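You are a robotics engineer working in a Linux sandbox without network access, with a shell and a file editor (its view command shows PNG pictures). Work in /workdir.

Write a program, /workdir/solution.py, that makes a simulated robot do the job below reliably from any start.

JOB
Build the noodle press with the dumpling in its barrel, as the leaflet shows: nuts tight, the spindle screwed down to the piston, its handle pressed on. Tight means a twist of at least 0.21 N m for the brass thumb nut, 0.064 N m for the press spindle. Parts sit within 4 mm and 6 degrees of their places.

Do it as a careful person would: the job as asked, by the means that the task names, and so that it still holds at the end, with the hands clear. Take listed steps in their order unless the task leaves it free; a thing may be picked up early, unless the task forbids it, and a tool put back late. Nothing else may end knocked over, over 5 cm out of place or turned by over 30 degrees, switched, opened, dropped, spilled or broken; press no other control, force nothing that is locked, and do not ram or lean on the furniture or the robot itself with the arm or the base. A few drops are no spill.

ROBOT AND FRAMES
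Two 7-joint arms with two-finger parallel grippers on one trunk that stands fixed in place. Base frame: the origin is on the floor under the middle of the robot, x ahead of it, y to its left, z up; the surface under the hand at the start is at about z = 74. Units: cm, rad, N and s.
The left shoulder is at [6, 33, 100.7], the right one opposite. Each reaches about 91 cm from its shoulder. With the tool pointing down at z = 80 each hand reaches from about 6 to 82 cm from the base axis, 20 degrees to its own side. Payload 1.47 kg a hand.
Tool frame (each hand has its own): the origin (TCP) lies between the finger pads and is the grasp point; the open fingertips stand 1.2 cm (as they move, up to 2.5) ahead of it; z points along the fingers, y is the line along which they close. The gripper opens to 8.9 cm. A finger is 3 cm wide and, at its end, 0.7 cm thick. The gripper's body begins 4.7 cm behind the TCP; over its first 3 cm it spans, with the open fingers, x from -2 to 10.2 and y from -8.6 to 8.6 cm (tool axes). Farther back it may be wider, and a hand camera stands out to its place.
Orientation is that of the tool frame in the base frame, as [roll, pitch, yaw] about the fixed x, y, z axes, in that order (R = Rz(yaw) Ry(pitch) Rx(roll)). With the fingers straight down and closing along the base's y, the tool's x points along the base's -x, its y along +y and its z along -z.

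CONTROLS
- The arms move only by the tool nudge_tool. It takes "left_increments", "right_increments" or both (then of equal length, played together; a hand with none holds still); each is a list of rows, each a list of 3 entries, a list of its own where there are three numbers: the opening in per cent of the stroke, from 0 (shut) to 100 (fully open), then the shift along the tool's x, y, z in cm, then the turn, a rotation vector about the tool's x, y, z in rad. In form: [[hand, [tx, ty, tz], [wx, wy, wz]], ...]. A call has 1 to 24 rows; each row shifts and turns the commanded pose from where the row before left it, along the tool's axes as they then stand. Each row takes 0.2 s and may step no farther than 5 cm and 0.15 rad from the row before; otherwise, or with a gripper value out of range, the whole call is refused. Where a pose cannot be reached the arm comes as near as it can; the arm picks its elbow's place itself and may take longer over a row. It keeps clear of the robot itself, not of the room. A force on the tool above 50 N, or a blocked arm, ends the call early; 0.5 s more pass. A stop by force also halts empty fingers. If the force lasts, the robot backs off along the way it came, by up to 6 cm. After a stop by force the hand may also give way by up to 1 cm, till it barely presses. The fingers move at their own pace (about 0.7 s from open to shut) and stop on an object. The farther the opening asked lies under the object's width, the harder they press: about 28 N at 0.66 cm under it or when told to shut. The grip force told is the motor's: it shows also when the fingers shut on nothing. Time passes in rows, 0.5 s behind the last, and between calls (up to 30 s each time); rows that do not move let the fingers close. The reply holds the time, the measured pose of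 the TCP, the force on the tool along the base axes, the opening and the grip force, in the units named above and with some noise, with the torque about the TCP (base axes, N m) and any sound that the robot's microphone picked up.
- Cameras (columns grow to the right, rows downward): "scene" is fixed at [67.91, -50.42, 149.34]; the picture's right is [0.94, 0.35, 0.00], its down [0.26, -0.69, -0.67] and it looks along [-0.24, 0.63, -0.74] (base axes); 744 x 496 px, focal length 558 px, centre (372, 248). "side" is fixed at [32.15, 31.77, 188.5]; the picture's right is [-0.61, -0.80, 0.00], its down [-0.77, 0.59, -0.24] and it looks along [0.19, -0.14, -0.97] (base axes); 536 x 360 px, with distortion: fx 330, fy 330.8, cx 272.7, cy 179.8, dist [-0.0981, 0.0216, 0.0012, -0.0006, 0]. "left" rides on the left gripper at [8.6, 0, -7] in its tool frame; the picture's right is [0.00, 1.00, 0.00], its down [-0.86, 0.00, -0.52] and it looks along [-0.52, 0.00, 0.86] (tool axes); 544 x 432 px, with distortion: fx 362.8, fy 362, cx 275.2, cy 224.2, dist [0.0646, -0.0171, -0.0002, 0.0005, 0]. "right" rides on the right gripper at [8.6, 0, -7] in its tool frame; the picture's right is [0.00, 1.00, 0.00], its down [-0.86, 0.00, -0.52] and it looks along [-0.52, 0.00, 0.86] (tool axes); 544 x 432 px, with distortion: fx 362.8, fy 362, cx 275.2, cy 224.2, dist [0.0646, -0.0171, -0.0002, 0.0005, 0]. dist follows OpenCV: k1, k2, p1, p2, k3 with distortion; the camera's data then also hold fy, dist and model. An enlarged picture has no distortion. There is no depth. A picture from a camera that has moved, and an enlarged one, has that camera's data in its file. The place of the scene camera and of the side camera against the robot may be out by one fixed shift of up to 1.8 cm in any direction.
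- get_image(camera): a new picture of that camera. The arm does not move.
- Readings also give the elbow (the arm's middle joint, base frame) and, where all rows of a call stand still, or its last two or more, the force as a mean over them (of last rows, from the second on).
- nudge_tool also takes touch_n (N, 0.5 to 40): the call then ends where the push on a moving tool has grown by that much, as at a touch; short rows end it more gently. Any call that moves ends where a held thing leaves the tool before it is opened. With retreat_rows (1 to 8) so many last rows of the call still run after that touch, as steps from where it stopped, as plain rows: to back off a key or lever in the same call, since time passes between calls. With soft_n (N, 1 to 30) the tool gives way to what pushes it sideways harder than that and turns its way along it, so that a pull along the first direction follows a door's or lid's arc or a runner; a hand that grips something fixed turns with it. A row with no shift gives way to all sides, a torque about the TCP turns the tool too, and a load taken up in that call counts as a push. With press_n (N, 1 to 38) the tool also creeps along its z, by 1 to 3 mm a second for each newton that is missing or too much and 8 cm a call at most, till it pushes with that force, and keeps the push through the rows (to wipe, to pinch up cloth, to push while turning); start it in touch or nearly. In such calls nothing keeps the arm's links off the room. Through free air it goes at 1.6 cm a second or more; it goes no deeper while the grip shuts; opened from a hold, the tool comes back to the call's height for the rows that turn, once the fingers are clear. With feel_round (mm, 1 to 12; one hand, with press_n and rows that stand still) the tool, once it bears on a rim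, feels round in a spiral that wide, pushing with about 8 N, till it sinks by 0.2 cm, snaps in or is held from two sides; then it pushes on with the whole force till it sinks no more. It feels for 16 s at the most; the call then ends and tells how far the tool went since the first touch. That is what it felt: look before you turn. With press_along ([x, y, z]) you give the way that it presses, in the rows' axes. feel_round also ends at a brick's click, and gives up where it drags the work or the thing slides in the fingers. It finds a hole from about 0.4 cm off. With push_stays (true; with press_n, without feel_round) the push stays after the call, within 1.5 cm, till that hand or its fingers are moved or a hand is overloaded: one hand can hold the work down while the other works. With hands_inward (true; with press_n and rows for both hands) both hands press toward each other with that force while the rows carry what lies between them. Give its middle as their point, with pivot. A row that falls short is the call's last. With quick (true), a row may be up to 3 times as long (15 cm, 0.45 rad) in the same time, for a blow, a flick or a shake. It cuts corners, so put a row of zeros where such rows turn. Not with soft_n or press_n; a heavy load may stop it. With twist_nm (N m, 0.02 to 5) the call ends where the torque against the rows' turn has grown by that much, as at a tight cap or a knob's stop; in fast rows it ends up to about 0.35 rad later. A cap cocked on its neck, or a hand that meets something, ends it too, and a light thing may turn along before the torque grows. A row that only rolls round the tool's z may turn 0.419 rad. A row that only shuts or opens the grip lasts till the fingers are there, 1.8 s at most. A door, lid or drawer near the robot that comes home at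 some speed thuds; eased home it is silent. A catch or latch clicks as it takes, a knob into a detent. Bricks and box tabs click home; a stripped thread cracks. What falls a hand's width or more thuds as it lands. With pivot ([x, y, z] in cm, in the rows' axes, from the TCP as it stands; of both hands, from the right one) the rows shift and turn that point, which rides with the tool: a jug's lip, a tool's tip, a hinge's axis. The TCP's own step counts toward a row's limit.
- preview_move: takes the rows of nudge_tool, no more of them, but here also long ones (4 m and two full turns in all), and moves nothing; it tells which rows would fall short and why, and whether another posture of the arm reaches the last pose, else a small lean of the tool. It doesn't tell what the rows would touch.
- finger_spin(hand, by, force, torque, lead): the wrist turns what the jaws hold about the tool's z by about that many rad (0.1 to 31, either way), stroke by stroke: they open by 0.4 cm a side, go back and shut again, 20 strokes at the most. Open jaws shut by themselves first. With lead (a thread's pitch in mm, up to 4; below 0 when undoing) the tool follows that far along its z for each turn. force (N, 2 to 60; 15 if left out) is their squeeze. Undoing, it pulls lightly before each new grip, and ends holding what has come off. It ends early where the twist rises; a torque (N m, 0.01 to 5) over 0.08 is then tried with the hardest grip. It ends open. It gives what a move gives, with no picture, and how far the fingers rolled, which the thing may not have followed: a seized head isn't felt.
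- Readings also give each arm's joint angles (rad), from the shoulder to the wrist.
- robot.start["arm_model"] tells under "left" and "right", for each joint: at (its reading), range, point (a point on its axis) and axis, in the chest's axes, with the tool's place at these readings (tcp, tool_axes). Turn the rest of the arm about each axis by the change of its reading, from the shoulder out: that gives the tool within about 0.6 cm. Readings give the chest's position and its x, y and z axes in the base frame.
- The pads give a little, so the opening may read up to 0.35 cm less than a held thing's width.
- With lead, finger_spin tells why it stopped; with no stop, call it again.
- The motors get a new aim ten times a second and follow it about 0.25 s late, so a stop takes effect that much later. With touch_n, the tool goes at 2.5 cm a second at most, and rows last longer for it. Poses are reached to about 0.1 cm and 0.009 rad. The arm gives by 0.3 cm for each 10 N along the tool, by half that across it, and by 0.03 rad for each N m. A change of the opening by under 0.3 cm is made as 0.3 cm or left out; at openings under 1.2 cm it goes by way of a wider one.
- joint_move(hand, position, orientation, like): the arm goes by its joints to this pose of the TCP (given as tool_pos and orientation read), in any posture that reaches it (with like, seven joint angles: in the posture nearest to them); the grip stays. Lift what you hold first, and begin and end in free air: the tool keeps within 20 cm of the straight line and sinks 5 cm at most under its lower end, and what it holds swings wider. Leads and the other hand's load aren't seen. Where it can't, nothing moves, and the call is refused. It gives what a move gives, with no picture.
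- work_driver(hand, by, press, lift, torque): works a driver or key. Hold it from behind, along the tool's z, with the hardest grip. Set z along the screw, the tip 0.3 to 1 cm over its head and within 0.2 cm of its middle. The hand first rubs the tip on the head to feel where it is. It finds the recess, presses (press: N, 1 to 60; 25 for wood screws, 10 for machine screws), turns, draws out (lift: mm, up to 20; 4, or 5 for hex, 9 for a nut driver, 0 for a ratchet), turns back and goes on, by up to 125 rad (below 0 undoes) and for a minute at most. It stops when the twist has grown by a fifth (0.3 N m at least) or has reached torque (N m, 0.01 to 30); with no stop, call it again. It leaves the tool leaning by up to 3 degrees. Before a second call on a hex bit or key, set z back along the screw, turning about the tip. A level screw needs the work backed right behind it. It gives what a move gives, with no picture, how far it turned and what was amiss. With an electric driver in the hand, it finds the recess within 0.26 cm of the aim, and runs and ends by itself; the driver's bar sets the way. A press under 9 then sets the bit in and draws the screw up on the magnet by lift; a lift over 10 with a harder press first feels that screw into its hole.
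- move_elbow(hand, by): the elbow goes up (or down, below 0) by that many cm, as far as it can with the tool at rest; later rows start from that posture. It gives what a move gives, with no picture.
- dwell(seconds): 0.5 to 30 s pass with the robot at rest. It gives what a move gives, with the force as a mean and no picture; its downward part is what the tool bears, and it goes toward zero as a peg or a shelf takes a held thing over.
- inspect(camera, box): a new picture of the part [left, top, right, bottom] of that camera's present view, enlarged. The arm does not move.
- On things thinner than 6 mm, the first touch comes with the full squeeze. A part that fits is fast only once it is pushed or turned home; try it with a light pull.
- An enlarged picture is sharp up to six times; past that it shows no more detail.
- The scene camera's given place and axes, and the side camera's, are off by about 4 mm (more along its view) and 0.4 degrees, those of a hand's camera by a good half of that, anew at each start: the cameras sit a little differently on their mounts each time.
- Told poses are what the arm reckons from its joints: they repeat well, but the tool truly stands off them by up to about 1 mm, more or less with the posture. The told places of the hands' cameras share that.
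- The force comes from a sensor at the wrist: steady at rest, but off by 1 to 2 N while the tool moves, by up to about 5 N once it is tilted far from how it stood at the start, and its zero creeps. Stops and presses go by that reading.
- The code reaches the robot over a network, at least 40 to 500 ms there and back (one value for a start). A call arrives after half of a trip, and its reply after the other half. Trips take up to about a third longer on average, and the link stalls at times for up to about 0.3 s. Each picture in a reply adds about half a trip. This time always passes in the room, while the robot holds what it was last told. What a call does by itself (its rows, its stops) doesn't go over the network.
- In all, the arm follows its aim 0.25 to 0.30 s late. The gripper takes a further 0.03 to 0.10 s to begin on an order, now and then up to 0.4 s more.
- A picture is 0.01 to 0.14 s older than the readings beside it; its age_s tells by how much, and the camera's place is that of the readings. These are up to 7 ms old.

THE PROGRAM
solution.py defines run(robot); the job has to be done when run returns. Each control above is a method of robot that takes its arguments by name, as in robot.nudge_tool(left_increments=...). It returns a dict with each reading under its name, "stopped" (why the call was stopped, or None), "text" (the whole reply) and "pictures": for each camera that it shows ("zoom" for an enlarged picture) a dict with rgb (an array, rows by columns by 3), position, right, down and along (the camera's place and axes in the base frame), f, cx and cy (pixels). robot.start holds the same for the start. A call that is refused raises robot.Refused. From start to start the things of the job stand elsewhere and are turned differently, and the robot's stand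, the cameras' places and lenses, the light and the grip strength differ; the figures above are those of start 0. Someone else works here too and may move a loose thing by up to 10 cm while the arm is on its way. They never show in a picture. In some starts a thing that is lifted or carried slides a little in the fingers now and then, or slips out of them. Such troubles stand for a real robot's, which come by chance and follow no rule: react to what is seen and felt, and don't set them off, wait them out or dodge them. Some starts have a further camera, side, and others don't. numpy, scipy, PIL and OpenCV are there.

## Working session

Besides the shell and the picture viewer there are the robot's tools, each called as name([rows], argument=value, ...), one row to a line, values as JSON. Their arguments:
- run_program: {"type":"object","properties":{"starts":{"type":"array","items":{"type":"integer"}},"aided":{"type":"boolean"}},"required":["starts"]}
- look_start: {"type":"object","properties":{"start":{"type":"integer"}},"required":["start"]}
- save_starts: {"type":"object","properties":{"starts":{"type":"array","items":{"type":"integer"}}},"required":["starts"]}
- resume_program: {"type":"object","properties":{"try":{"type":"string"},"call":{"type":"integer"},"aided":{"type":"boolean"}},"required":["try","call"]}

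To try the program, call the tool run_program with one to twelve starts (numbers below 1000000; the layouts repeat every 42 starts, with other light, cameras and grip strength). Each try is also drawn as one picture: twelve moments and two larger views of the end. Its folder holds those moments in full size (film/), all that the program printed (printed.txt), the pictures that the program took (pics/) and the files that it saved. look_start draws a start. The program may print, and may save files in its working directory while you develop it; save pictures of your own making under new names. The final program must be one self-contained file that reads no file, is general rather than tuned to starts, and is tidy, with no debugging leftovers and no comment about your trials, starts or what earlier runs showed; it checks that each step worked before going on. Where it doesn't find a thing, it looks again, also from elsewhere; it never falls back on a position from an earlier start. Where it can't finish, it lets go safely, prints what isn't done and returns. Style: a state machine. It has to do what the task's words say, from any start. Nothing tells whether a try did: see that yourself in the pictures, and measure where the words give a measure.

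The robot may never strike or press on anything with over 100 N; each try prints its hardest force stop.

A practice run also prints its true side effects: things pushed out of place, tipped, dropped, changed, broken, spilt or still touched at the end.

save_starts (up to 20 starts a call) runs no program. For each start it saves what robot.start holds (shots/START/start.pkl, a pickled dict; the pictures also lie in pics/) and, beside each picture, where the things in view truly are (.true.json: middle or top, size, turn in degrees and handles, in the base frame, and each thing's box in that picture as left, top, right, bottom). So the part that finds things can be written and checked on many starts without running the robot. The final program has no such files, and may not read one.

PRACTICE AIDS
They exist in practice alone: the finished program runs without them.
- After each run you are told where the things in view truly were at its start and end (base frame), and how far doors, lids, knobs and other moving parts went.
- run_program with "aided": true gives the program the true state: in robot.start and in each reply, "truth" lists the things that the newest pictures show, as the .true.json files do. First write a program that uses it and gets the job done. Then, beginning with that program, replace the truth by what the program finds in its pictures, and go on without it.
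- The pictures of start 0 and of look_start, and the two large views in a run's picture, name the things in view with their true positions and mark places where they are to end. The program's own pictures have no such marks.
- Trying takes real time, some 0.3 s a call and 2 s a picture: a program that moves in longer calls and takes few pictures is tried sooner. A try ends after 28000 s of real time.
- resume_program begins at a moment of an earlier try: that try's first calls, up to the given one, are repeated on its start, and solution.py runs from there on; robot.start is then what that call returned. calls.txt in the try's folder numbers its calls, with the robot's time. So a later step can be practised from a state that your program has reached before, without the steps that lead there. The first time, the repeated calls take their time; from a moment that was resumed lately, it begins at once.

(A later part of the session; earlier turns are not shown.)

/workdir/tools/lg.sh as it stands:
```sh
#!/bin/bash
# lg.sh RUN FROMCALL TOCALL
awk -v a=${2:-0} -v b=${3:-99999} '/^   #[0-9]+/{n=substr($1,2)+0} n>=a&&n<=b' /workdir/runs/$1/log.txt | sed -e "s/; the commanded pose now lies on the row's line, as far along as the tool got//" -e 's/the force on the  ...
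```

run_program(starts=[3,10,13,7,0,1,2,5,6,8,9,11], aided=true)

```text
start 3: the program ran to its end; ended at 831 s after 445 calls; force stops 0; side effects: none; picture: runs/033_start3/film.png
truly, at the start (base frame, cm): cast iron press foot middle [61.2, 25.0, 75.6], turned -90.0 degrees; catch dish middle [49.8, 46.4, 75.2], turned -92.0 degrees; three-cornered plate middle [51.7, 66.8, 74.8], turned -92.0 degrees; three-armed yoke middle [67.2, 66.3, 75.4], turned -92.0 degrees; press leg middle [72.3, 6.3, 84.4], turned -91.0 degrees; brass sleeve middle [62.8, 6.4, 79.1], turned -91.0 degrees; press leg middle [72.2, -1.2, 84.4], turned -91.0 degrees; brass sleeve middle [62.7, -1.1, 79.1], turned -91.0 degrees; press leg middle [72.1, -8.7, 84.4], turned -91.0 degrees; brass sleeve middle [62.6, -8.6, 79.1], turned -91.0 degrees; holed die cup middle [60.8, 45.0, 75.6], turned -92.0 degrees; press barrel middle [62.5, -18.1, 77.5], turned -91.0 degrees; rice dumpling middle [48.5, -18.0, 76.1], turned -91.0 degrees; press piston middle [54.1, -8.5, 77.0], turned -91.0 degrees; brass thumb nut middle [47.3, 6.5, 75.1], turned -91.0 degrees; brass thumb nut middle [47.2, -1.0, 75.1], turned -91.0 degrees
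truly, at the end (base frame, cm): cast iron press foot middle [61.3, 24.3, 75.6], turned -93.0 degrees; catch dish middle [61.1, 24.4, 76.2], turned 130.0 degrees; three-cornered plate middle [51.7, 66.8, 74.8], turned -92.0 degrees; three-armed yoke middle [67.2, 66.3, 75.4], turned -92.0 degrees; press leg middle [68.5, 23.9, 85.4], turned -95.0 degrees; brass sleeve middle [62.8, 6.4, 79.1], turned -91.0 degrees; press leg middle [72.2, -1.2, 84.4], turned -91.0 degrees; brass sleeve middle [62.7, -1.1, 79.1], turned -91.0 degrees; press leg middle [72.1, -8.7, 84.4], turned -91.0 degrees; brass sleeve middle [62.6, -8.6, 79.1], turned -91.0 degrees; holed die cup middle [60.8, 45.0, 75.6], turned -92.0 degrees; press barrel middle [62.5, -18.1, 77.5], turned -91.0 degrees; rice dumpling middle [48.5, -18.0, 76.1], turned -91.0 degrees; press piston middle [54.1, -8.5, 77.0], turned -91.0 degrees; brass thumb nut middle [47.3, 6.5, 75.1], turned -91.0 degrees; brass thumb nut middle [47.2, -1.0, 75.1], turned -91.0 degrees
  (call 36, GRASP)
dish: it is not in the fingers
cycles 41 clock 830.4
clock 830.4 calls 445 left to do 17

start 10: the program ran to its end; ended at 664 s after 425 calls; force stops 0; side effects: none; picture: runs/033_start10/film.png
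truly, at the start (base frame, cm): cast iron press foot middle [50.3, 25.1, 75.6], turned -93.0 degrees; catch dish middle [41.3, 46.2, 75.2], turned -89.0 degrees; three-cornered plate middle [42.2, 66.7, 74.8], turned -89.0 degrees; three-armed yoke middle [57.7, 67.0, 75.4], turned -89.0 degrees; press leg middle [62.2, 6.5, 84.4], turned -90.0 degrees; brass sleeve middle [52.7, 6.5, 79.1], turned -90.0 degrees; press leg middle [62.2, -1.0, 84.4], turned -90.0 degrees; brass sleeve middle [52.7, -1.0, 79.1], turned -90.0 degrees; press leg middle [62.2, -8.5, 84.4], turned -90.0 degrees; brass sleeve middle [52.7, -8.5, 79.1], turned -90.0 degrees; holed die cup middle [52.3, 45.4, 75.6], turned -89.0 degrees; press barrel middle [52.7, -18.0, 77.5], turned -90.0 degrees; rice dumpling middle [38.7, -18.0, 76.1], turned -90.0 degrees; press piston middle [44.2, -8.5, 77.0], turned -90.0 degrees; brass thumb nut middle [37.2, 6.5, 75.1], turned -90.0 degrees; brass thumb nut middle [37.2, -1.0, 75.1], turned -90.0 degrees
truly, at the end (base frame, cm): cast iron press foot middle [52.0, 24.1, 75.6], turned -100.0 degrees; catch dish middle [52.0, 23.9, 76.2], turned -78.0 degrees; three-cornered plate middle [42.2, 66.7, 74.8], turned -89.0 degrees; three-armed yoke middle [57.7, 67.0, 75.4], turned -89.0 degrees; press leg middle [59.1, 22.9, 85.4], turned -10.0 degrees; brass sleeve middle [52.7, 6.5, 79.1], turned -90.0 degrees; press leg middle [62.2, -1.0, 84.4], turned -90.0 degrees; brass sleeve middle [52.7, -1.0, 79.1], turned -90.0 degrees; press leg middle [62.2, -8.5, 84.4], turned -90.0 degrees; brass sleeve middle [52.7, -8.5, 79.1], turned -90.0 degrees; holed die cup middle [52.3, 45.4, 75.6], turned -89.0 degrees; press barrel middle [52.7, -18.0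, 77.5], turned -90.0 degrees; rice dumpling middle [38.7, -18.0, 76.1], turned -90.0 degrees; press piston middle [44.2, -8.5, 77.0], turned -90.0 degrees; brass thumb nut middle [37.2, 6.5, 75.1], turned -90.0 degrees; brass thumb nut middle [37.2, -1.0, 75.1], turned -90.0 degrees
cycles 41 clock 663.7
clock 663.7 calls 425 left to do 17

start 13: the program ran to its end; ended at 744 s after 425 calls; force stops 0; side effects: none; picture: runs/033_start13/film.png
truly, at the start (base frame, cm): cast iron press foot middle [55.5, 24.9, 75.6], turned -87.0 degrees; catch dish middle [44.7, 46.6, 75.2], turned -92.0 degrees; three-cornered plate middle [46.9, 67.0, 74.8], turned -92.0 degrees; three-armed yoke middle [62.4, 66.4, 75.4], turned -92.0 degrees; press leg middle [67.2, 6.5, 84.4], turned -90.0 degrees; brass sleeve middle [57.7, 6.5, 79.1], turned -90.0 degrees; press leg middle [67.2, -1.0, 84.4], turned -90.0 degrees; brass sleeve middle [57.7, -1.0, 79.1], turned -90.0 degrees; press leg middle [67.2, -8.5, 84.4], turned -90.0 degrees; brass sleeve middle [57.7, -8.5, 79.1], turned -90.0 degrees; holed die cup middle [55.7, 45.1, 75.6], turned -92.0 degrees; press barrel middle [57.7, -18.0, 77.5], turned -90.0 degrees; rice dumpling middle [43.7, -18.0, 76.1], turned -90.0 degrees; press piston middle [49.2, -8.5, 77.0], turned -90.0 degrees; brass thumb nut middle [42.2, 6.5, 75.1], turned -90.0 degrees; brass thumb nut middle [42.2, -1.0, 75.1], turned -90.0 degrees
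truly, at the end (base frame, cm): cast iron press foot middle [56.2, 24.5, 75.6], turned -92.0 degrees; catch dish middle [56.4, 24.5, 76.2], turned -77.0 degrees; three-cornered plate middle [46.9, 67.0, 74.8], turned -92.0 degrees; three-armed yoke middle [62.4, 66.4, 75.4], turned -92.0 degrees; press leg middle [63.4, 24.2, 85.4], turned -93.0 degrees; brass sleeve middle [57.7, 6.5, 79.1], turned -90.0 degrees; press leg middle [67.2, -1.0, 84.4], turned -90.0 degrees; brass sleeve middle [57.7, -1.0, 79.1], turned -90.0 degrees; press leg middle [67.2, -8.5, 84.4], turned -90.0 degrees; brass sleeve middle [57.7, -8.5, 79.1], turned -90.0 degrees; holed die cup middle [55.7, 45.1, 75.6], turned -92.0 degrees; press barrel middle [57.7, -18.0, 77.5], turned -90.0 degrees; rice dumpling middle [43.7, -18.0, 76.1], turned -90.0 degrees; press piston middle [49.2, -8.5, 77.0], turned -90.0 degrees; brass thumb nut middle [42.2, 6.5, 75.1], turned -90.0 degrees; brass thumb nut middle [42.2, -1.0, 75.1], turned -90.0 degrees
cycles 41 clock 743.4
clock 743.4 calls 425 left to do 17

start 7: the program ran to its end; ended at 653 s after 426 calls; force stops 0; side effects: none; picture: runs/033_start7/film.png
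truly, at the start (base frame, cm): cast iron press foot middle [51.2, 20.0, 75.6], turned -90.0 degrees; catch dish middle [40.7, 40.0, 75.2], turned -90.0 degrees; three-cornered plate middle [42.0, 60.5, 74.8], turned -90.0 degrees; three-armed yoke middle [57.5, 60.5, 75.4], turned -90.0 degrees; press leg middle [62.2, 1.5, 84.4], turned -90.0 degrees; brass sleeve middle [52.7, 1.5, 79.1], turned -90.0 degrees; press leg middle [62.2, -6.0, 84.4], turned -90.0 degrees; brass sleeve middle [52.7, -6.0, 79.1], turned -90.0 degrees; press leg middle [62.2, -13.5, 84.4], turned -90.0 degrees; brass sleeve middle [52.7, -13.5, 79.1], turned -90.0 degrees; holed die cup middle [51.7, 39.0, 75.6], turned -90.0 degrees; press barrel middle [52.7, -23.0, 77.5], turned -90.0 degrees; rice dumpling middle [38.7, -23.0, 76.1], turned -90.0 degrees; press piston middle [44.2, -13.5, 77.0], turned -90.0 degrees; brass thumb nut middle [37.2, 1.5, 75.1], turned -90.0 degrees; brass thumb nut middle [37.2, -6.0, 75.1], turned -90.0 degrees
truly, at the end (base frame, cm): cast iron press foot middle [52.6, 20.2, 75.6], turned -91.0 degrees; catch dish middle [52.6, 20.1, 76.2], turned -71.0 degrees; three-cornered plate middle [42.0, 60.5, 74.8], turned -90.0 degrees; three-armed yoke middle [57.5, 60.5, 75.4], turned -90.0 degrees; press leg middle [59.8, 20.1, 85.4], turned -1.0 degrees; brass sleeve middle [52.7, 1.5, 79.1], turned -90.0 degrees; press leg middle [62.2, -6.0, 84.4], turned -90.0 degrees; brass sleeve middle [52.7, -6.0, 79.1], turned -90.0 degrees; press leg middle [62.2, -13.5, 84.4], turned -90.0 degrees; brass sleeve middle [52.7, -13.5, 79.1], turned -90.0 degrees; holed die cup middle [51.7, 39.0, 75.6], turned -90.0 degrees; press barrel middle [52.7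, -23.0, 77.5], turned -90.0 degrees; rice dumpling middle [38.7, -23.0, 76.1], turned -90.0 degrees; press piston middle [44.2, -13.5, 77.0], turned -90.0 degrees; brass thumb nut middle [37.2, 1.5, 75.1], turned -90.0 degrees; brass thumb nut middle [37.2, -6.0, 75.1], turned -90.0 degrees
cycles 41 clock 653.4
clock 653.4 calls 426 left to do 17

start 0: the program ran to its end; ended at 677 s after 426 calls; force stops 0; side effects: none; picture: runs/033_start0/film.png
truly, at the start (base frame, cm): cast iron press foot middle [61.2, 25.0, 75.6], turned -90.0 degrees; catch dish middle [49.5, 48.2, 75.2], turned -94.0 degrees; three-cornered plate middle [52.4, 68.5, 74.8], turned -94.0 degrees; three-armed yoke middle [67.8, 67.3, 75.4], turned -94.0 degrees; press leg middle [72.2, 6.5, 84.4], turned -90.0 degrees; brass sleeve middle [62.7, 6.5, 79.1], turned -90.0 degrees; press leg middle [72.2, -1.0, 84.4], turned -90.0 degrees; brass sleeve middle [62.7, -1.0, 79.1], turned -90.0 degrees; press leg middle [72.2, -8.5, 84.4], turned -90.0 degrees; brass sleeve middle [62.7, -8.5, 79.1], turned -90.0 degrees; holed die cup middle [60.4, 46.3, 75.6], turned -94.0 degrees; press barrel middle [62.7, -18.0, 77.5], turned -90.0 degrees; rice dumpling middle [48.7, -18.0, 76.1], turned -90.0 degrees; press piston middle [54.2, -8.5, 77.0], turned -90.0 degrees; brass thumb nut middle [47.2, 6.5, 75.1], turned -90.0 degrees; brass thumb nut middle [47.2, -1.0, 75.1], turned -90.0 degrees
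truly, at the end (base frame, cm): cast iron press foot middle [62.4, 25.1, 75.6], turned -91.0 degrees; catch dish middle [62.3, 24.9, 76.2], turned -79.0 degrees; three-cornered plate middle [52.4, 68.5, 74.8], turned -94.0 degrees; three-armed yoke middle [67.8, 67.3, 75.4], turned -94.0 degrees; press leg middle [69.6, 25.0, 85.4], turned -90.0 degrees; brass sleeve middle [62.7, 6.5, 79.1], turned -90.0 degrees; press leg middle [72.2, -1.0, 84.4], turned -90.0 degrees; brass sleeve middle [62.7, -1.0, 79.1], turned -90.0 degrees; press leg middle [72.2, -8.5, 84.4], turned -90.0 degrees; brass sleeve middle [62.7, -8.5, 79.1], turned -90.0 degrees; holed die cup middle [60.4, 46.3, 75.6], turned -94.0 degrees; press barrel middle [62.7, -18.0, 77.5], turned -90.0 degrees; rice dumpling middle [48.7, -18.0, 76.1], turned -90.0 degrees; press piston middle [54.2, -8.5, 77.0], turned -90.0 degrees; brass thumb nut middle [47.2, 6.5, 75.1], turned -90.0 degrees; brass thumb nut middle [47.2, -1.0, 75.1], turned -90.0 degrees
cycles 41 clock 677.0
clock 677.0 calls 426 left to do 17

start 1: the program ran to its end; ended at 793 s after 426 calls; force stops 0; side effects: none; picture: runs/033_start1/film.png
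truly, at the start (base frame, cm): cast iron press foot middle [56.2, 10.0, 75.6], turned -90.0 degrees; catch dish middle [45.7, 30.0, 75.2], turned -90.0 degrees; three-cornered plate middle [47.0, 50.5, 74.8], turned -90.0 degrees; three-armed yoke middle [62.5, 50.5, 75.4], turned -90.0 degrees; press leg middle [67.2, -8.5, 84.4], turned -90.0 degrees; brass sleeve middle [57.7, -8.5, 79.1], turned -90.0 degrees; press leg middle [67.2, -16.0, 84.4], turned -90.0 degrees; brass sleeve middle [57.7, -16.0, 79.1], turned -90.0 degrees; press leg middle [67.2, -23.5, 84.4], turned -90.0 degrees; brass sleeve middle [57.7, -23.5, 79.1], turned -90.0 degrees; holed die cup middle [56.7, 29.0, 75.6], turned -90.0 degrees; press barrel middle [57.7, -33.0, 77.5], turned -90.0 degrees; rice dumpling middle [43.7, -33.0, 76.1], turned -90.0 degrees; press piston middle [49.2, -23.5, 77.0], turned -90.0 degrees; brass thumb nut middle [42.2, -8.5, 75.1], turned -90.0 degrees; brass thumb nut middle [42.2, -16.0, 75.1], turned -90.0 degrees
truly, at the end (base frame, cm): cast iron press foot middle [56.1, 10.4, 75.6], turned -88.0 degrees; catch dish middle [56.1, 10.4, 76.2], turned -87.0 degrees; three-cornered plate middle [47.0, 50.5, 74.8], turned -90.0 degrees; three-armed yoke middle [62.5, 50.5, 75.4], turned -90.0 degrees; press leg middle [63.3, 10.6, 85.4], turned 2.0 degrees; brass sleeve middle [57.7, -8.5, 79.1], turned -90.0 degrees; press leg middle [67.2, -16.0, 84.4], turned -90.0 degrees; brass sleeve middle [57.7, -16.0, 79.1], turned -90.0 degrees; press leg middle [67.2, -23.5, 84.4], turned -90.0 degrees; brass sleeve middle [57.7, -23.5, 79.1], turned -90.0 degrees; holed die cup middle [56.7, 29.0, 75.6], turned -90.0 degrees; press barrel middle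 [57.7, -33.0, 77.5], turned -90.0 degrees; rice dumpling middle [43.7, -33.0, 76.1], turned -90.0 degrees; press piston middle [49.2, -23.5, 77.0], turned -90.0 degrees; brass thumb nut middle [42.2, -8.5, 75.1], turned -90.0 degrees; brass thumb nut middle [42.2, -16.0, 75.1], turned -90.0 degrees
cycles 41 clock 792.9
clock 792.9 calls 426 left to do 17

start 2: the program ran to its end; ended at 200 s after 95 calls; force stops 1, the hardest at 218 N; side effects: none; picture: runs/033_start2/film.png
truly, at the start (base frame, cm): cast iron press foot middle [61.2, 15.0, 75.6], turned -90.0 degrees; catch dish middle [51.1, 36.1, 75.2], turned -88.0 degrees; three-cornered plate middle [51.7, 56.6, 74.8], turned -88.0 degrees; three-armed yoke middle [67.2, 57.2, 75.4], turned -88.0 degrees; press leg middle [72.2, -3.5, 84.4], turned -90.0 degrees; brass sleeve middle [62.7, -3.5, 79.1], turned -90.0 degrees; press leg middle [72.2, -11.0, 84.4], turned -90.0 degrees; brass sleeve middle [62.7, -11.0, 79.1], turned -90.0 degrees; press leg middle [72.2, -18.5, 84.4], turned -90.0 degrees; brass sleeve middle [62.7, -18.5, 79.1], turned -90.0 degrees; holed die cup middle [62.1, 35.5, 75.6], turned -88.0 degrees; press barrel middle [62.7, -28.0, 77.5], turned -90.0 degrees; rice dumpling middle [48.7, -28.0, 76.1], turned -90.0 degrees; press piston middle [54.2, -18.5, 77.0], turned -90.0 degrees; brass thumb nut middle [47.2, -3.5, 75.1], turned -90.0 degrees; brass thumb nut middle [47.2, -11.0, 75.1], turned -90.0 degrees
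truly, at the end (base frame, cm): cast iron press foot middle [66.9, 8.2, 76.4], turned -175.0 degrees; catch dish middle [67.0, 8.8, 77.1], turned -113.0 degrees; three-cornered plate middle [51.7, 56.6, 74.8], turned -88.0 degrees; three-armed yoke middle [67.2, 57.2, 75.4], turned -88.0 degrees; press leg middle [67.6, 1.9, 86.8], turned -175.0 degrees; brass sleeve middle [62.6, -3.6, 79.1], turned -90.0 degrees; press leg middle [72.1, -11.2, 84.4], turned -90.0 degrees; brass sleeve middle [62.6, -11.1, 79.1], turned -90.0 degrees; press leg middle [72.1, -18.7, 84.4], turned -90.0 degrees; brass sleeve middle [62.6, -18.6, 79.1], turned -90.0 degrees; holed die cup middle [62.1, 35.5, 75.6], turned -88.0 degrees; press barrel middle [62.7, -28.1, 77.5], turned -90.0 degrees; rice dumpling middle [48.7, -28.1, 76.1], turned -90.0 degrees; press piston middle [54.2, -18.6, 77.0], turned -90.0 degrees; brass thumb nut middle [47.2, -3.6, 75.1], turned -90.0 degrees; brass thumb nut middle [47.2, -11.1, 75.1], turned -90.0 degrees
cycles 4 clock 199.2
clock 199.2 calls 95 left to do 17

start 5: the program ran to its end; ended at 675 s after 424 calls; force stops 0; side effects: none; picture: runs/033_start5/film.png
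truly, at the start (base frame, cm): cast iron press foot middle [57.5, 25.5, 75.6], turned -89.0 degrees; catch dish middle [45.6, 45.7, 75.2], turned -89.0 degrees; three-cornered plate middle [46.6, 66.2, 74.8], turned -89.0 degrees; three-armed yoke middle [62.1, 66.4, 75.4], turned -89.0 degrees; press leg middle [66.4, 7.3, 84.4], turned -88.0 degrees; brass sleeve middle [56.9, 6.9, 79.1], turned -88.0 degrees; press leg middle [66.7, -0.2, 84.4], turned -88.0 degrees; brass sleeve middle [57.2, -0.5, 79.1], turned -88.0 degrees; press leg middle [67.0, -7.7, 84.4], turned -88.0 degrees; brass sleeve middle [57.5, -8.0, 79.1], turned -88.0 degrees; holed die cup middle [56.7, 44.9, 75.6], turned -89.0 degrees; press barrel middle [57.8, -17.5, 77.5], turned -88.0 degrees; rice dumpling middle [43.9, -18.0, 76.1], turned -88.0 degrees; press piston middle [49.0, -8.4, 77.0], turned -88.0 degrees; brass thumb nut middle [41.5, 6.4, 75.1], turned -88.0 degrees; brass thumb nut middle [41.7, -1.1, 75.1], turned -88.0 degrees
truly, at the end (base frame, cm): cast iron press foot middle [59.6, 25.1, 75.6], turned -90.0 degrees; catch dish middle [59.7, 25.0, 76.2], turned -74.0 degrees; three-cornered plate middle [46.6, 66.2, 74.8], turned -89.0 degrees; three-armed yoke middle [62.1, 66.4, 75.4], turned -89.0 degrees; press leg middle [66.8, 25.1, 85.4], turned 0.0 degrees; brass sleeve middle [56.9, 6.9, 79.1], turned -88.0 degrees; press leg middle [66.7, -0.2, 84.4], turned -88.0 degrees; brass sleeve middle [57.2, -0.5, 79.1], turned -88.0 degrees; press leg middle [67.0, -7.7, 84.4], turned -88.0 degrees; brass sleeve middle [57.5, -8.0, 79.1], turned -88.0 degrees; holed die cup middle [56.7, 44.9, 75.6], turned -89.0 degrees; press barrel middle [57.8, -17.5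, 77.5], turned -88.0 degrees; rice dumpling middle [43.9, -18.0, 76.1], turned -88.0 degrees; press piston middle [49.0, -8.4, 77.0], turned -88.0 degrees; brass thumb nut middle [41.5, 6.4, 75.1], turned -88.0 degrees; brass thumb nut middle [41.7, -1.1, 75.1], turned -88.0 degrees
cycles 41 clock 675.0
clock 675.0 calls 424 left to do 17

start 6: the program ran to its end; ended at 899 s after 513 calls; force stops 1, the hardest at 50 N; side effects: none; picture: runs/033_start6/film.png
truly, at the start (base frame, cm): cast iron press foot middle [53.8, 10.1, 75.6], turned -92.0 degrees; catch dish middle [46.0, 30.4, 75.2], turned -89.0 degrees; three-cornered plate middle [46.9, 51.0, 74.8], turned -89.0 degrees; three-armed yoke middle [62.4, 51.3, 75.4], turned -89.0 degrees; press leg middle [67.2, -8.5, 84.4], turned -90.0 degrees; brass sleeve middle [57.7, -8.5, 79.1], turned -90.0 degrees; press leg middle [67.2, -16.0, 84.4], turned -90.0 degrees; brass sleeve middle [57.7, -16.0, 79.1], turned -90.0 degrees; press leg middle [67.2, -23.5, 84.4], turned -90.0 degrees; brass sleeve middle [57.7, -23.5, 79.1], turned -90.0 degrees; holed die cup middle [57.0, 29.7, 75.6], turned -89.0 degrees; press barrel middle [57.7, -33.0, 77.5], turned -90.0 degrees; rice dumpling middle [43.7, -33.0, 76.1], turned -90.0 degrees; press piston middle [49.2, -23.5, 77.0], turned -90.0 degrees; brass thumb nut middle [42.2, -8.5, 75.1], turned -90.0 degrees; brass thumb nut middle [42.2, -16.0, 75.1], turned -90.0 degrees
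truly, at the end (base frame, cm): cast iron press foot middle [55.7, 10.7, 75.6], turned -83.0 degrees; catch dish middle [55.8, 10.7, 76.2], turned -84.0 degrees; three-cornered plate middle [46.9, 51.0, 74.8], turned -89.0 degrees; three-armed yoke middle [62.4, 51.3, 75.4], turned -89.0 degrees; press leg middle [62.9, 11.5, 85.4], turned 7.0 degrees; brass sleeve middle [57.7, -8.5, 79.1], turned -90.0 degrees; press leg middle [67.2, -16.0, 84.4], turned -90.0 degrees; brass sleeve middle [57.7, -16.0, 79.1], turned -90.0 degrees; press leg middle [67.2, -23.5, 84.4], turned -90.0 degrees; brass sleeve middle [57.7, -23.5, 79.1], turned -90.0 degrees; holed die cup middle [57.0, 29.7, 75.6], turned -89.0 degrees; press barrel middle [57.7, -33.0, 77.5], turned -90.0 degrees; rice dumpling middle [43.7, -33.0, 76.1], turned -90.0 degrees; press piston middle [49.2, -23.5, 77.0], turned -90.0 degrees; brass thumb nut middle [42.2, -8.5, 75.1], turned -90.0 degrees; brass thumb nut middle [42.2, -16.0, 75.1], turned -90.0 degrees
leg: nudge_tool was refused: row 1 steps farther than a row can; nothing moved
  (call 438, SEARCH)
leg: it is nowhere to be seen
  (call 473, SEARCH)
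leg: it is nowhere to be seen
  (call 487, REACH)
leg: it is not where it was
  (call 497, GRASP)
leg: it is not in the fingers
  (call 505, REACH)
leg: it is not where it was
  (call 508, CHOOSE)
leg: no hand can bring the leg to the press
  (call 512, CHOOSE)
leg: no hand can bring the leg to the press
Not done: leg, leg, leg, plate, cup, barrel, dumpling, piston, sleeve, sleeve, sleeve, yoke, nut, nut, nut, spindle, handle
clock 898.9 calls 513 left to do 17

start 8: the program ran to its end; ended at 713 s after 425 calls; force stops 0; side effects: none; picture: runs/033_start8/film.png
truly, at the start (base frame, cm): cast iron press foot middle [56.2, 15.0, 75.6], turned -90.0 degrees; catch dish middle [44.2, 37.3, 75.2], turned -89.0 degrees; three-cornered plate middle [45.2, 57.8, 74.8], turned -89.0 degrees; three-armed yoke middle [60.7, 58.0, 75.4], turned -89.0 degrees; press leg middle [67.2, -3.5, 84.4], turned -90.0 degrees; brass sleeve middle [57.7, -3.5, 79.1], turned -90.0 degrees; press leg middle [67.2, -11.0, 84.4], turned -90.0 degrees; brass sleeve middle [57.7, -11.0, 79.1], turned -90.0 degrees; press leg middle [67.2, -18.5, 84.4], turned -90.0 degrees; brass sleeve middle [57.7, -18.5, 79.1], turned -90.0 degrees; holed die cup middle [55.2, 36.5, 75.6], turned -89.0 degrees; press barrel middle [57.7, -28.0, 77.5], turned -90.0 degrees; rice dumpling middle [43.7, -28.0, 76.1], turned -90.0 degrees; press piston middle [49.2, -18.5, 77.0], turned -90.0 degrees; brass thumb nut middle [42.2, -3.5, 75.1], turned -90.0 degrees; brass thumb nut middle [42.2, -11.0, 75.1], turned -90.0 degrees
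truly, at the end (base frame, cm): cast iron press foot middle [56.6, 15.8, 75.6], turned -86.0 degrees; catch dish middle [56.8, 15.9, 76.2], turned -66.0 degrees; three-cornered plate middle [45.2, 57.8, 74.8], turned -89.0 degrees; three-armed yoke middle [60.7, 58.0, 75.4], turned -89.0 degrees; press leg middle [63.8, 16.3, 85.4], turned -86.0 degrees; brass sleeve middle [57.7, -3.5, 79.1], turned -90.0 degrees; press leg middle [67.2, -11.0, 84.4], turned -90.0 degrees; brass sleeve middle [57.7, -11.0, 79.1], turned -90.0 degrees; press leg middle [67.2, -18.5, 84.4], turned -90.0 degrees; brass sleeve middle [57.7, -18.5, 79.1], turned -90.0 degrees; holed die cup middle [55.2, 36.5, 75.6], turned -89.0 degrees; press barrel middle [57.7, -28.0, 77.5], turned -90.0 degrees; rice dumpling middle [43.7, -28.0, 76.1], turned -90.0 degrees; press piston middle [49.2, -18.5, 77.0], turned -90.0 degrees; brass thumb nut middle [42.2, -3.5, 75.1], turned -90.0 degrees; brass thumb nut middle [42.2, -11.0, 75.1], turned -90.0 degrees
cycles 41 clock 712.9
clock 712.9 calls 425 left to do 17

start 9: the program ran to its end; ended at 791 s after 426 calls; force stops 0; side effects: none; picture: runs/033_start9/film.png
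truly, at the start (base frame, cm): cast iron press foot middle [46.2, 20.0, 75.6], turned -90.0 degrees; catch dish middle [35.7, 40.0, 75.2], turned -90.0 degrees; three-cornered plate middle [37.0, 60.5, 74.8], turned -90.0 degrees; three-armed yoke middle [52.5, 60.5, 75.4], turned -90.0 degrees; press leg middle [57.2, 1.5, 84.4], turned -90.0 degrees; brass sleeve middle [47.7, 1.5, 79.1], turned -90.0 degrees; press leg middle [57.2, -6.0, 84.4], turned -90.0 degrees; brass sleeve middle [47.7, -6.0, 79.1], turned -90.0 degrees; press leg middle [57.2, -13.5, 84.4], turned -90.0 degrees; brass sleeve middle [47.7, -13.5, 79.1], turned -90.0 degrees; holed die cup middle [46.7, 39.0, 75.6], turned -90.0 degrees; press barrel middle [47.7, -23.0, 77.5], turned -90.0 degrees; rice dumpling middle [33.7, -23.0, 76.1], turned -90.0 degrees; press piston middle [39.2, -13.5, 77.0], turned -90.0 degrees; brass thumb nut middle [32.2, 1.5, 75.1], turned -90.0 degrees; brass thumb nut middle [32.2, -6.0, 75.1], turned -90.0 degrees
truly, at the end (base frame, cm): cast iron press foot middle [46.8, 20.0, 75.6], turned -91.0 degrees; catch dish middle [46.5, 20.1, 76.2], turned -74.0 degrees; three-cornered plate middle [37.0, 60.5, 74.8], turned -90.0 degrees; three-armed yoke middle [52.5, 60.5, 75.4], turned -90.0 degrees; press leg middle [54.0, 19.9, 85.4], turned -91.0 degrees; brass sleeve middle [47.7, 1.5, 79.1], turned -90.0 degrees; press leg middle [57.2, -6.0, 84.4], turned -90.0 degrees; brass sleeve middle [47.7, -6.0, 79.1], turned -90.0 degrees; press leg middle [57.2, -13.5, 84.4], turned -90.0 degrees; brass sleeve middle [47.7, -13.5, 79.1], turned -90.0 degrees; holed die cup middle [46.7, 39.0, 75.6], turned -90.0 degrees; press barrel middle [47.7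, -23.0, 77.5], turned -90.0 degrees; rice dumpling middle [33.7, -23.0, 76.1], turned -90.0 degrees; press piston middle [39.2, -13.5, 77.0], turned -90.0 degrees; brass thumb nut middle [32.2, 1.5, 75.1], turned -90.0 degrees; brass thumb nut middle [32.2, -6.0, 75.1], turned -90.0 degrees
cycles 41 clock 790.3
clock 790.3 calls 426 left to do 17

start 11: the program ran to its end; ended at 756 s after 425 calls; force stops 0; side effects: none; picture: runs/033_start11/film.png
truly, at the start (base frame, cm): cast iron press foot middle [55.0, 10.1, 75.6], turned -88.0 degrees; catch dish middle [45.6, 30.6, 75.2], turned -90.0 degrees; three-cornered plate middle [47.0, 51.1, 74.8], turned -90.0 degrees; three-armed yoke middle [62.5, 51.0, 75.4], turned -90.0 degrees; press leg middle [67.2, -8.5, 84.4], turned -90.0 degrees; brass sleeve middle [57.7, -8.5, 79.1], turned -90.0 degrees; press leg middle [67.2, -16.0, 84.4], turned -90.0 degrees; brass sleeve middle [57.7, -16.0, 79.1], turned -90.0 degrees; press leg middle [67.2, -23.5, 84.4], turned -90.0 degrees; brass sleeve middle [57.7, -23.5, 79.1], turned -90.0 degrees; holed die cup middle [56.6, 29.5, 75.6], turned -90.0 degrees; press barrel middle [57.7, -33.0, 77.5], turned -90.0 degrees; rice dumpling middle [43.7, -33.0, 76.1], turned -90.0 degrees; press piston middle [49.2, -23.5, 77.0], turned -90.0 degrees; brass thumb nut middle [42.2, -8.5, 75.1], turned -90.0 degrees; brass thumb nut middle [42.2, -16.0, 75.1], turned -90.0 degrees
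truly, at the end (base frame, cm): cast iron press foot middle [55.3, 10.1, 75.6], turned -89.0 degrees; catch dish middle [55.4, 10.1, 76.2], turned -89.0 degrees; three-cornered plate middle [47.0, 51.1, 74.8], turned -90.0 degrees; three-armed yoke middle [62.5, 51.0, 75.4], turned -90.0 degrees; press leg middle [62.5, 10.3, 85.4], turned 2.0 degrees; brass sleeve middle [57.7, -8.5, 79.1], turned -90.0 degrees; press leg middle [67.2, -16.0, 84.4], turned -90.0 degrees; brass sleeve middle [57.7, -16.0, 79.1], turned -90.0 degrees; press leg middle [67.2, -23.5, 84.4], turned -90.0 degrees; brass sleeve middle [57.7, -23.5, 79.1], turned -90.0 degrees; holed die cup middle [56.6, 29.5, 75.6], turned -90.0 degrees; press barrel middle [57.7, -33.0, 77.5], turned -90.0 degrees; rice dumpling middle [43.7, -33.0, 76.1], turned -90.0 degrees; press piston middle [49.2, -23.5, 77.0], turned -90.0 degrees; brass thumb nut middle [42.2, -8.5, 75.1], turned -90.0 degrees; brass thumb nut middle [42.2, -16.0, 75.1], turned -90.0 degrees
cycles 41 clock 756.2
clock 756.2 calls 425 left to do 17
```

```bash
cd /workdir; cat > /tmp/x1.py <<'E'
import json,glob,numpy as np
tot={}
for f in sorted(glob.glob('/workdir/runs/033_*/exp.txt')):
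    for line in open(f):
        r=json.loads(line); S=[s for s in r['S']]
        if any(s is None for s in S): print(f,'none'); continue
        F=np.array([s[1] for s in S]); D=np.array([s[2] for s in S])
        mv=np.abs(np.diff(F[:,:2],axis=0)).max(1); dy=np.abs(np.diff(F[:,3]))
        ev=np.abs(F[-1,:2]-F[0,:2]).max()>0.15 or abs(F[-1,3]-F[0,3])>1.5
        t=tot.setdefault(r['v'],[0,0]); t[0]+=1; t[1]+=ev
        if ev: print(f.split('/')[-2][4:],r['k'],'v',r['v'],'lean',r['lean'],r.get('d'),r.get('r'),'f',r['f'],'dz',r['dz'],'moves',mv.round(1),dy,'dish',np.diff(D[:,3]))
print(tot)
E
python3 /tmp/x1.py | cut -c1-230; tools/lg.sh 033_start2 78 96 | cut -c1-260
```

```text
start0 14 v 2 lean 15 [0.0, -0.02, 0.0] [0.2, -0.0, 0.2] f [0.3, -0.2, 5.2] dz -0.04 moves [0.4 0.1 0. ] [1. 1. 0.] dish [3. 2. 0.]
start0 36 v 0 lean 15 [0.04, 0.04, 0.0] [0.2, -0.1, 0.2] f [-1.3, 0.1, 9.8] dz 0.05 moves [0.3 0.6 0.  0. ] [1. 2. 0. 0.] dish [-1. -4.  0.  0.]
start1 5 v 1 lean 15 [0.0, 0.03, 0.0] [0.5, 0.0, 1.1] f [0.7, -0.1, 0.2] dz -0.05 moves [0.3 0.1 0. ] [2. 0. 0.] dish [3. 1. 0.]
start10 2 v 2 lean 0 [-0.02, 0.02, 0.0] [-0.2, 0.1, 0.3] f [-0.2, 0.0, 7.3] dz 0.0 moves [0.3 0.9 0.  0. ] [1. 2. 0. 0.] dish [-1. -1.  0.  0.]
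start10 8 v 0 lean 0 [-0.02, -0.0, 0.0] [-0.0, -0.0, 0.3] f [-2.0, 1.9, 11.7] dz 0.05 moves [0.3 0.  0. ] [0. 0. 0.] dish [1. 0. 0.]
start10 32 v 0 lean 0 [-0.01, -0.09, 0.0] [-0.1, 0.2, -0.8] f [-1.6, 2.2, 9.1] dz -0.06 moves [0.5 0.  0. ] [5. 0. 0.] dish [4. 0. 0.]
start10 34 v 2 lean 0 [-0.02, -0.01, 0.0] [0.0, -0.2, -0.5] f [-1.4, 1.1, 8.5] dz 0.02 moves [0.4 0.  0. ] [1. 0. 0.] dish [-2.  0.  0.]
start11 28 v 0 lean 15 [0.06, -0.04, 0.0] [0.0, -0.0, -0.4] f [-1.6, -0.1, 8.7] dz 0.02 moves [0.3 0.  0. ] [1. 0. 0.] dish [0. 0. 0.]
start13 3 v 3 lean 15 [0.0, 0.01, 0.0] [0.1, -0.0, 1.3] f [-1.7, 0.2, 9.7] dz 0.03 moves [0.2 0.  0.  0. ] [0. 0. 0. 0.] dish [0. 0. 0. 0.]
start13 10 v 2 lean 15 [0.01, 0.04, 0.0] [0.1, -0.1, 0.8] f [-2.0, -1.1, 6.1] dz 0.01 moves [0.5 0.3 0.  0. ] [0. 4. 0. 0.] dish [ 2. -5.  0.  0.]
start2 3 v 3 lean 30 [0.03, 0.01, 0.0] [-0.0, 0.3, 0.8] f [-2.7, 1.0, 11.4] dz -0.01 moves [0.  6.8 0.  0. ] [ 0. 85.  0.  0.] dish [  0. -42.   0.   0.]
start3 38 v 2 lean 15 [-0.02, -0.0, 0.0] [0.3, -0.4, -0.2] f [-0.9, 0.0, 5.7] dz -0.01 moves [0.7 0.  0. ] [3. 0. 0.] dish [-4.  0.  0.]
start5 1 v 1 lean 0 [0.03, -0.04, 0.0] [0.0, 0.1, -0.9] f [-0.2, 0.0, 0.2] dz 0.05 moves [0.6 0.6 0. ] [0. 1. 0.] dish [-2. -1.  0.]
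start5 22 v 2 lean 0 [0.03, -0.01, 0.0] [-0.4, -0.0, -0.4] f [-1.3, 0.1, 7.5] dz 0.06 moves [0.6 0.1 0. ] [0. 0. 0.] dish [6. 1. 0.]
start5 40 v 0 lean 0 [0.01, -0.07, 0.0] [-0.3, -0.1, 0.0] f [-1.7, -0.2, 9.1] dz 0.0 moves [0.2 0.  0. ] [0. 0. 0.] dish [1. 0. 0.]
start6 30 v 2 lean 15 [-0.03, 0.04, 0.0] [-0.3, -0.1, -0.2] f [0.6, -0.9, 7.4] dz 0.0 moves [0.3 0.  0. ] [2. 0. 0.] dish [3. 0. 0.]
start6 32 v 0 lean 15 [-0.02, 0.05, 0.0] [-0.0, -0.0, 1.3] f [-0.6, -1.6, 8.5] dz -0.02 moves [0.5 1.7 0.  0.  0. ] [2. 9. 0. 0. 0.] dish [-4.  7.  0.  0.  0.]
start6 38 v 2 lean 15 [-0.04, 0.08, 0.0] [-0.1, -0.2, 1.2] f [0.7, -0.6, 7.4] dz 0.02 moves [0.1 0.2 0.  0.  0. ] [0. 0. 0. 0. 0.] dish [0. 1. 0. 0. 0.]
start7 8 v 0 lean 0 [0.0, -0.02, 0.0] [0.2, 0.1, 0.5] f [-1.4, 0.9, 9.7] dz 0.01 moves [0.4 0.8 0.  0. ] [0. 2. 0. 0.] dish [-2.  5.  0.  0.]
start7 11 v 3 lean 0 [-0.05, -0.01, 0.0] [0.1, -0.1, 0.8] f [-0.8, 0.1, 9.4] dz 0.01 moves [0.2 0.  0.  0. ] [0. 0. 0. 0.] dish [0. 0. 0. 0.]
start7 24 v 0 lean 0 [-0.0, -0.06, 0.0] [-0.0, 0.1, 0.3] f [-1.3, -0.3, 9.0] dz 0.02 moves [0.2 0.  0. ] [1. 0. 0.] dish [-1.  0.  0.]
start7 30 v 2 lean 0 [0.01, 0.07, 0.0] [0.0, -0.1, 0.3] f [-0.8, 0.1, 8.6] dz 0.03 moves [0.2 0.  0. ] [1. 0. 0.] dish [1. 0. 0.]
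start8 16 v 0 lean 15 [0.02, 0.04, 0.0] [0.2, -0.1, 0.1] f [-1.8, -0.3, 9.0] dz -0.02 moves [0.5 0.4 0.  0. ] [2. 2. 0. 0.] dish [3. 2. 0. 0.]
start9 10 v 2 lean 0 [-0.05, 0.05, 0.0] [0.4, -0.2, -0.5] f [-2.1, -0.4, 8.5] dz 0.0 moves [0.6 0.  0. ] [0. 0. 0.] dish [2. 0. 0.]
start9 28 v 0 lean 0 [0.08, -0.03, 0.0] [0.4, 0.2, -0.7] f [-4.2, 0.2, 12.5] dz 0.04 moves [0.5 0.  0.  0. ] [4. 0. 0. 0.] dish [-2.  0.  0.  0.]
start9 32 v 0 lean 0 [-0.02, -0.02, 0.0] [0.2, -0.3, 0.6] f [-3.5, 0.8, 12.0] dz -0.02 moves [0.4 0.  0. ] [3. 0. 0.] dish [0. 0. 0.]
{0: [121, np.int64(11)], 1: [121, np.int64(2)], 2: [111, np.int64(10)], 3: [110, np.int64(3)]}
 #78 [174.1] L nudge 1 p[68.1 15.63 92.24] f[0.3 0.3 0.7] t[-0.02 0.07 0.] w0.8 g27.8 q[0.58 1.77 -1.07] 
 #79 [175.4] L nudge 3 p[68.31 15.77 92.56] f[-0.2 0.9 -0.9] t[-0.07 0.13 -0.02] w0.8 g28.1 q[0.59 1.75 -1.09] 
 #80 [178.8] L nudge 13 {touch_n: 14} p[68.33 15.71 92.23] f[-2.6 0.8 10.7] t[-0.09 0.26 0.01] w0.8 g28.0 q[0.59 1.76 -1.09] 
 #81 [179.7] L nudge 1 p[68.33 15.71 92.23] f[-2.3 0.8 9.6] t[-0.08 0.24 0.01] w0.8 g28.0 q[0.59 1.76 -1.09] 
 #82 [181.2] L nudge 1 p[68.34 15.72 92.22] f[-0.1 0.7 0.6] t[-0.07 0.02 0.] w3.0 g0.0 q[0.59 1.76 -1.09] 
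 #83 [183.4] L nudge 6 p[66.22 19.7 99.12] f[0.4 0.2 0.7] t[0. 0.09 -0.02] w3.0 g0.0 q[0.63 1.77 -1.14] 
 #84 [184.5] L dwell {seconds: 0.5} p[66.21 19.7 99.08] f[0.3 0.4 0.7] t[-0.03 0.08 -0.02] w3.0 g0.0 q[0.63 1.77 -1.14] 
 #86 [186.7] L nudge 6 p[68.18 15.62 92.23] f[0.4 0.5 0.9] t[-0.04 0.09 -0.03] w3.0 g0.0 q[0.59 1.77 -1.07] 
 #87 [188.0] L nudge 1 p[68.14 15.62 92.2] f[0.1 0.7 0.9] t[-0.07 0.05 0.] w0.8 g27.6 q[0.59 1.77 -1.07] 
 #88 [189.4] L nudge 3 p[68.27 15.67 92.59] f[-0.3 0.5 -0.6] t[0. 0.15 -0.02] w0.8 g28.2 q[0.58 1.76 -1.05] 
 #89 [192.7] L nudge 13 {touch_n: 14} p[68.31 15.61 92.21] f[-2.7 1. 11.4] t[-0.06 0.41 -0.05] w0.8 g28.2 q[0.58 1.76 -1.05] 
 #90 [194.2] L nudge 1 p[68.31 15.59 92.2] f[0.2 0.5 1.1] t[-0.02 0.08 -0.01] w1.2 g0.1 q[0.58 1.76 -1.05] 
 #91 [195.0] L dwell {seconds: 0.5} p[67.32 15.41 91.79] f[0. 0.7 1.4] t[-0.05 0.06 0.] w2.03 g0.0 q[0.58 1.78 -1.02] stops so far: 1, the hardest at 218 N | stopped : the force on the tool passed its limit at 218 N (the readings are from after the stop)
 #92 [196.2] L nudge 1 p[67.23 15.49 91.7] f[0.4 0.6 0.6] t[-0.06 0.08 -0.03] w2.96 g0.0 q[0.58 1.77 -1.02] stops so far: 1, the hardest at 218 N
 #93 [198.1] L nudge 6 p[65.44 19.37 99.3] f[0.2 0.7 0.8] t[-0.06 0.05 -0.02] w2.96 g0.2 q[0.61 1.76 -1.07] stops so far: 1, the hardest at 218 N
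 #94 [199.2] L dwell {seconds: 0.5} p[65.45 19.35 99.3] f[0.2 0.5 0.9] t[-0.03 0.06 -0.01] w2.96 g0.0 q[0.61 1.76 -1.07] stops so far: 1, the hardest at 218 N
```

```bash
cd /workdir; tools/lg.sh 032_start11 180 222 | cut -c1-200 | sed 's/ q\[[^]]*\]//; s/ t\[[^]]*\]//'; tools/lg.sh 032_start1 188 193 | cut -c1-200| sed 's/ q\[[^]]*\]//; s/ t\[[^]]*\]//'
```

```text
 TRUE press barrel [55.2, 9.9, 86.7] 3.0 0 [83.6, 89.8]
 track foot+ d[0.07 -0.04 0.] r[0. 0. -0.6] -> [55.04 9.91 74.] yaw 1.3 like 0.72
 fit barrel d[0.03 0.05 0.13] r[-0.05 0.24 0.] -> [55.15 9.84 83.73] top [55.17 9.85 89.91] yaw 1.3 like 0.73
CHOOSE dumpling call 180 t 413 
REACH dumpling call 180 t 413 right lean 0 facing 0->60 
 #181 [416.4] R nudge 1 p[55.15 10. 105.38] f[-0.5 0. -0.1] w5.8 g0.1 
 #182 [420.3] R nudge 15 p[43.72 -33.1 85.55] f[-0.3 -0.1 0.1] w5.8 g0.1 
 TRUE rice dumpling [43.7, -33.0, 76.1] -90.0 0 [74.4, 77.8]
 track dumpling d[-0.09 0.09 0.] r[0. 0. 0.] -> [43.65 -33.03 74.4] yaw 0.0 like 0.94
 #184 [422.2] R nudge 3 p[43.66 -32.98 82.71] f[-0.2 0.1 0.1] w5.8 g0.1 
 TRUE rice dumpling [43.7, -33.0, 76.1] -90.0 0 [74.4, 77.8]
 track dumpling d[-0.04 0.02 0.] r[0. 0. 0.] -> [43.61 -33.02 74.4] yaw 0.0 like 0.95
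GRASP dumpling call 185 t 422 
 #186 [425.5] R nudge 10 {touch_n: 7} p[43.63 -33.04 78.53] f[-0.3 0.1 0.1] w5.8 g0.1 
 #187 [426.9] R nudge 1 p[43.65 -33.05 78.58] f[-0.3 0.2 1.] w3.8 g1.3 
 #188 [428.1] R nudge 1 p[43.66 -33.05 78.62] f[-1.5 0.2 4.2] w3.16 g17.4 
TROUBLE it is not in the fingers
RECOVER dumpling call 188 t 428 
 #189 [429.3] R nudge 1 p[43.61 -33.03 78.48] f[-0.4 0.1 0.2] w5.84 g0.1 
 #190 [430.7] R nudge 3 p[43.54 -33.04 82.59] f[-0.2 -0.2 0.2] w5.84 g0.2 
SEARCH dumpling call 190 t 431 
 #191 [432.1] R nudge 1 p[43.66 -32.97 82.59] f[-0.2 -0.2 0.] w8.88 g0.1 
 #192 [435.3] R nudge 12 p[46.2 -25.68 105.18] f[-0.3 0.1 0.] w8.88 g0.0 
 TRUE rice dumpling [43.7, -33.0, 76.1] -90.0 0 [74.4, 77.8]
 #194 [440.6] R nudge 20 p[46.27 -40.48 105.22] f[-0.2 -0.3 0.2] w8.88 g0.1 
 TRUE rice dumpling [43.7, -33.0, 76.1] -90.0 0 [74.4, 77.8]
 #196 [444.6] R nudge 14 p[40.43 -32.95 104.] f[0. 0.1 0.] w8.88 g0.0 
 TRUE rice dumpling [43.7, -33.0, 76.1] -90.0 0 [74.4, 77.8]
CHOOSE dumpling call 197 t 445 
REACH dumpling call 197 t 445 right lean 15 facing 105->60 
 #198 [447.2] R nudge 1 p[40.42 -32.94 103.99] f[-0.1 0. -0.1] w5.8 g0.0 
 #199 [451.5] R nudge 17 p[44.16 -34.79 85.9] f[-0.3 0. 0.] w5.8 g0.1 
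 TRUE rice dumpling [43.7, -33.0, 76.1] -90.0 0 [74.4, 77.8]
 track dumpling d[0.02 -0. 0.] r[0. 0. 0.] -> [43.76 -33.3 74.4] yaw 0.0 like 0.89
 #201 [453.4] R nudge 3 p[44.14 -34.71 82.88] f[-0.4 0.1 0.3] w5.8 g0.2 
 TRUE rice dumpling [43.7, -33.0, 76.1] -90.0 0 [74.4, 77.8]
 track dumpling d[-0.01 0.03 0.] r[0. 0. 0.] -> [43.75 -33.28 74.4] yaw 0.0 like 0.84
GRASP dumpling call 202 t 453 
 #203 [456.7] R nudge 10 {touch_n: 7} p[43.84 -33.66 78.77] f[-0.2 0.2 0.1] w5.8 g0.1 
 #204 [458.2] R nudge 1 p[43.88 -33.68 78.82] f[-0.1 0. 0.8] w3.84 g1.3 
 #205 [459.9] R nudge 1 p[43.85 -33.67 78.76] f[-0.1 0.2 0.] w3.68 g4.9 stopped in row 1 : the held thing left the tool
 #206 [461.7] R nudge 5 p[43.83 -33.71 82.27] f[-0.2 0. -0.5] w3.56 g2.1 
ALIGN dumpling call 206 t 462 
 #207 [465.8] R nudge 15 p[53.57 6.98 100.68] f[-0.3 0.3 0.1] w3.56 g1.9 
 TRUE rice dumpling [53.9, 7.5, 98.0] -133.0 0 [96.3, 99.7]
 track dumpling d[-0.01 -0.11 -0.03] r[-0.14 0.05 -0.] -> [53.74 7.23 96.29] yaw -43.6 like 0.29
 track foot+ d[-0.03 0.03 -0.] r[0. 0. 0.61] -> [55. 9.94 74.] yaw 1.9 like 0.70
 fit barrel d[0.01 0.02 -0.] r[0. 0. 0.] -> [55.09 9.84 83.6] top [55.09 9.84 89.78] yaw 1.9 like 0.7
 #209 [471.5] R nudge 18 {touch_n: 7} p[54.96 9.55 95.13] f[-0.1 0.3 0.] w3.56 g1.8 
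 TRUE rice dumpling [55.3, 10.1, 92.4] -132.0 0 [90.7, 94.2]
 track dumpling d[-0.07 -0.09 -0.52] r[-0.09 0.06 0.] -> [55.08 9.73 90.22] yaw -43.1 like 0.59
 track foot+ d[0.03 -0.01 0.] r[0. 0. -0.35] -> [55.03 9.93 74.] yaw 1.5 like 0.73
 fit barrel d[0.01 0. -0.] r[0. 0. 0.] -> [55.13 9.83 83.6] top [55.13 9.83 89.78] yaw 1.5 like 0.77
SEAT dumpling call 210 t 472 
 #211 [473.9] R nudge 2 {touch_n: 7} p[55.07 9.59 95.21] f[-0.2 0.2 -0.1] w3.56 g1.8 
 #212 [477.9] R nudge 16 {touch_n: 5} p[55.09 9.65 93.71] f[0. 0. -0.4] w3.56 g2.0 
 #213 [480.2] R nudge 7 {touch_n: 4} p[55.09 9.66 93.11] f[0. 0.1 -0.5] w3.56 g2.5 
 gap 0.00
RELEASE dumpling call 213 t 480 
 #214 [481.4] R nudge 1 p[55.1 9.67 93.14] f[0. 0.1 0.1] w5.76 g0.1 
 #215 [482.8] R nudge 3 p[54.59 8.76 97.14] f[-0.2 0.1 0.1] w5.76 g0.1 
CHECK dumpling call 215 t 483 
 TRUE rice dumpling [55.3, 9.8, 85.3] -117.0 0 [83.6, 87.0]
 #217 [485.0] R nudge 5 p[55.1 9.95 106.24] f[-0.3 0.1 0.3] w5.76 g0.1 
 TRUE rice dumpling [55.3, 9.8, 85.3] -117.0 0 [83.6, 87.0]
 track foot+ d[0.03 -0.03 -0.] r[0. 0. -0.27] -> [55.07 9.9 74.] yaw 1.3 like 0.73
 fit dumpling d[0.17 0.03 -0.07] r[0.06 0.46 -0.] -> [55.34 9.82 83.53] top [55.36 9.82 86.93] yaw 1.3 like 0.67
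CHOOSE piston call 218 t 485 
REACH piston call 218 t 485 left lean 15 facing 330->300 
 #219 [488.7] L nudge 1 p[44.07 58.94 110.02] f[0.6 0. 0.] w3.48 g0.1 
 #220 [493.5] R nudge 20 p[43.81 -58.97 110.16] f[-0.1 0.1 0.4] w5.76 g0.0 
 #221 [499.3] L nudge 24 p[47.86 -22.79 87.69] f[0.9 0.1 -0.2] w3.48 g0.0 
 TRUE press piston [49.2, -23.5, 77.0] -90.0 0 [74.4, 79.6]
 track piston d[-0.04 0.17 0.] r[0. 0. 0.] -> [49.18 -23.43 74.4] yaw 0.0 like 0.91
 #188 [444.7] R nudge 3 p[44.16 -34.51 82.87] f[0.2 0.1 0.] w5.8 g0.0 
 TRUE rice dumpling [43.7, -33.0, 76.1] -90.0 0 [74.4, 77.8]
 track dumpling d[-0.03 -0.01 0.] r[0. 0. 0.] -> [43.7 -33.07 74.4] yaw 0.0 like 0.97
GRASP dumpling call 189 t 445 
 #190 [448.2] R nudge 10 {touch_n: 7} p[43.78 -33.43 78.84] f[0.5 0.2 0.] w5.8 g0.1 
 #191 [449.4] R nudge 1 p[43.76 -33.42 78.85] f[0.4 0.2 0.3] w3.71 g11.7 
 #192 [451.3] R nudge 1 p[43.78 -33.43 78.87] f[0.5 0.2 -0.3] w3.57 g0.1 
TROUBLE it is not in the fingers
RECOVER dumpling call 192 t 451 
 #193 [452.6] R nudge 1 p[43.73 -33.42 78.84] f[0.5 0.3 -0.1] w5.83 g0.1 
```

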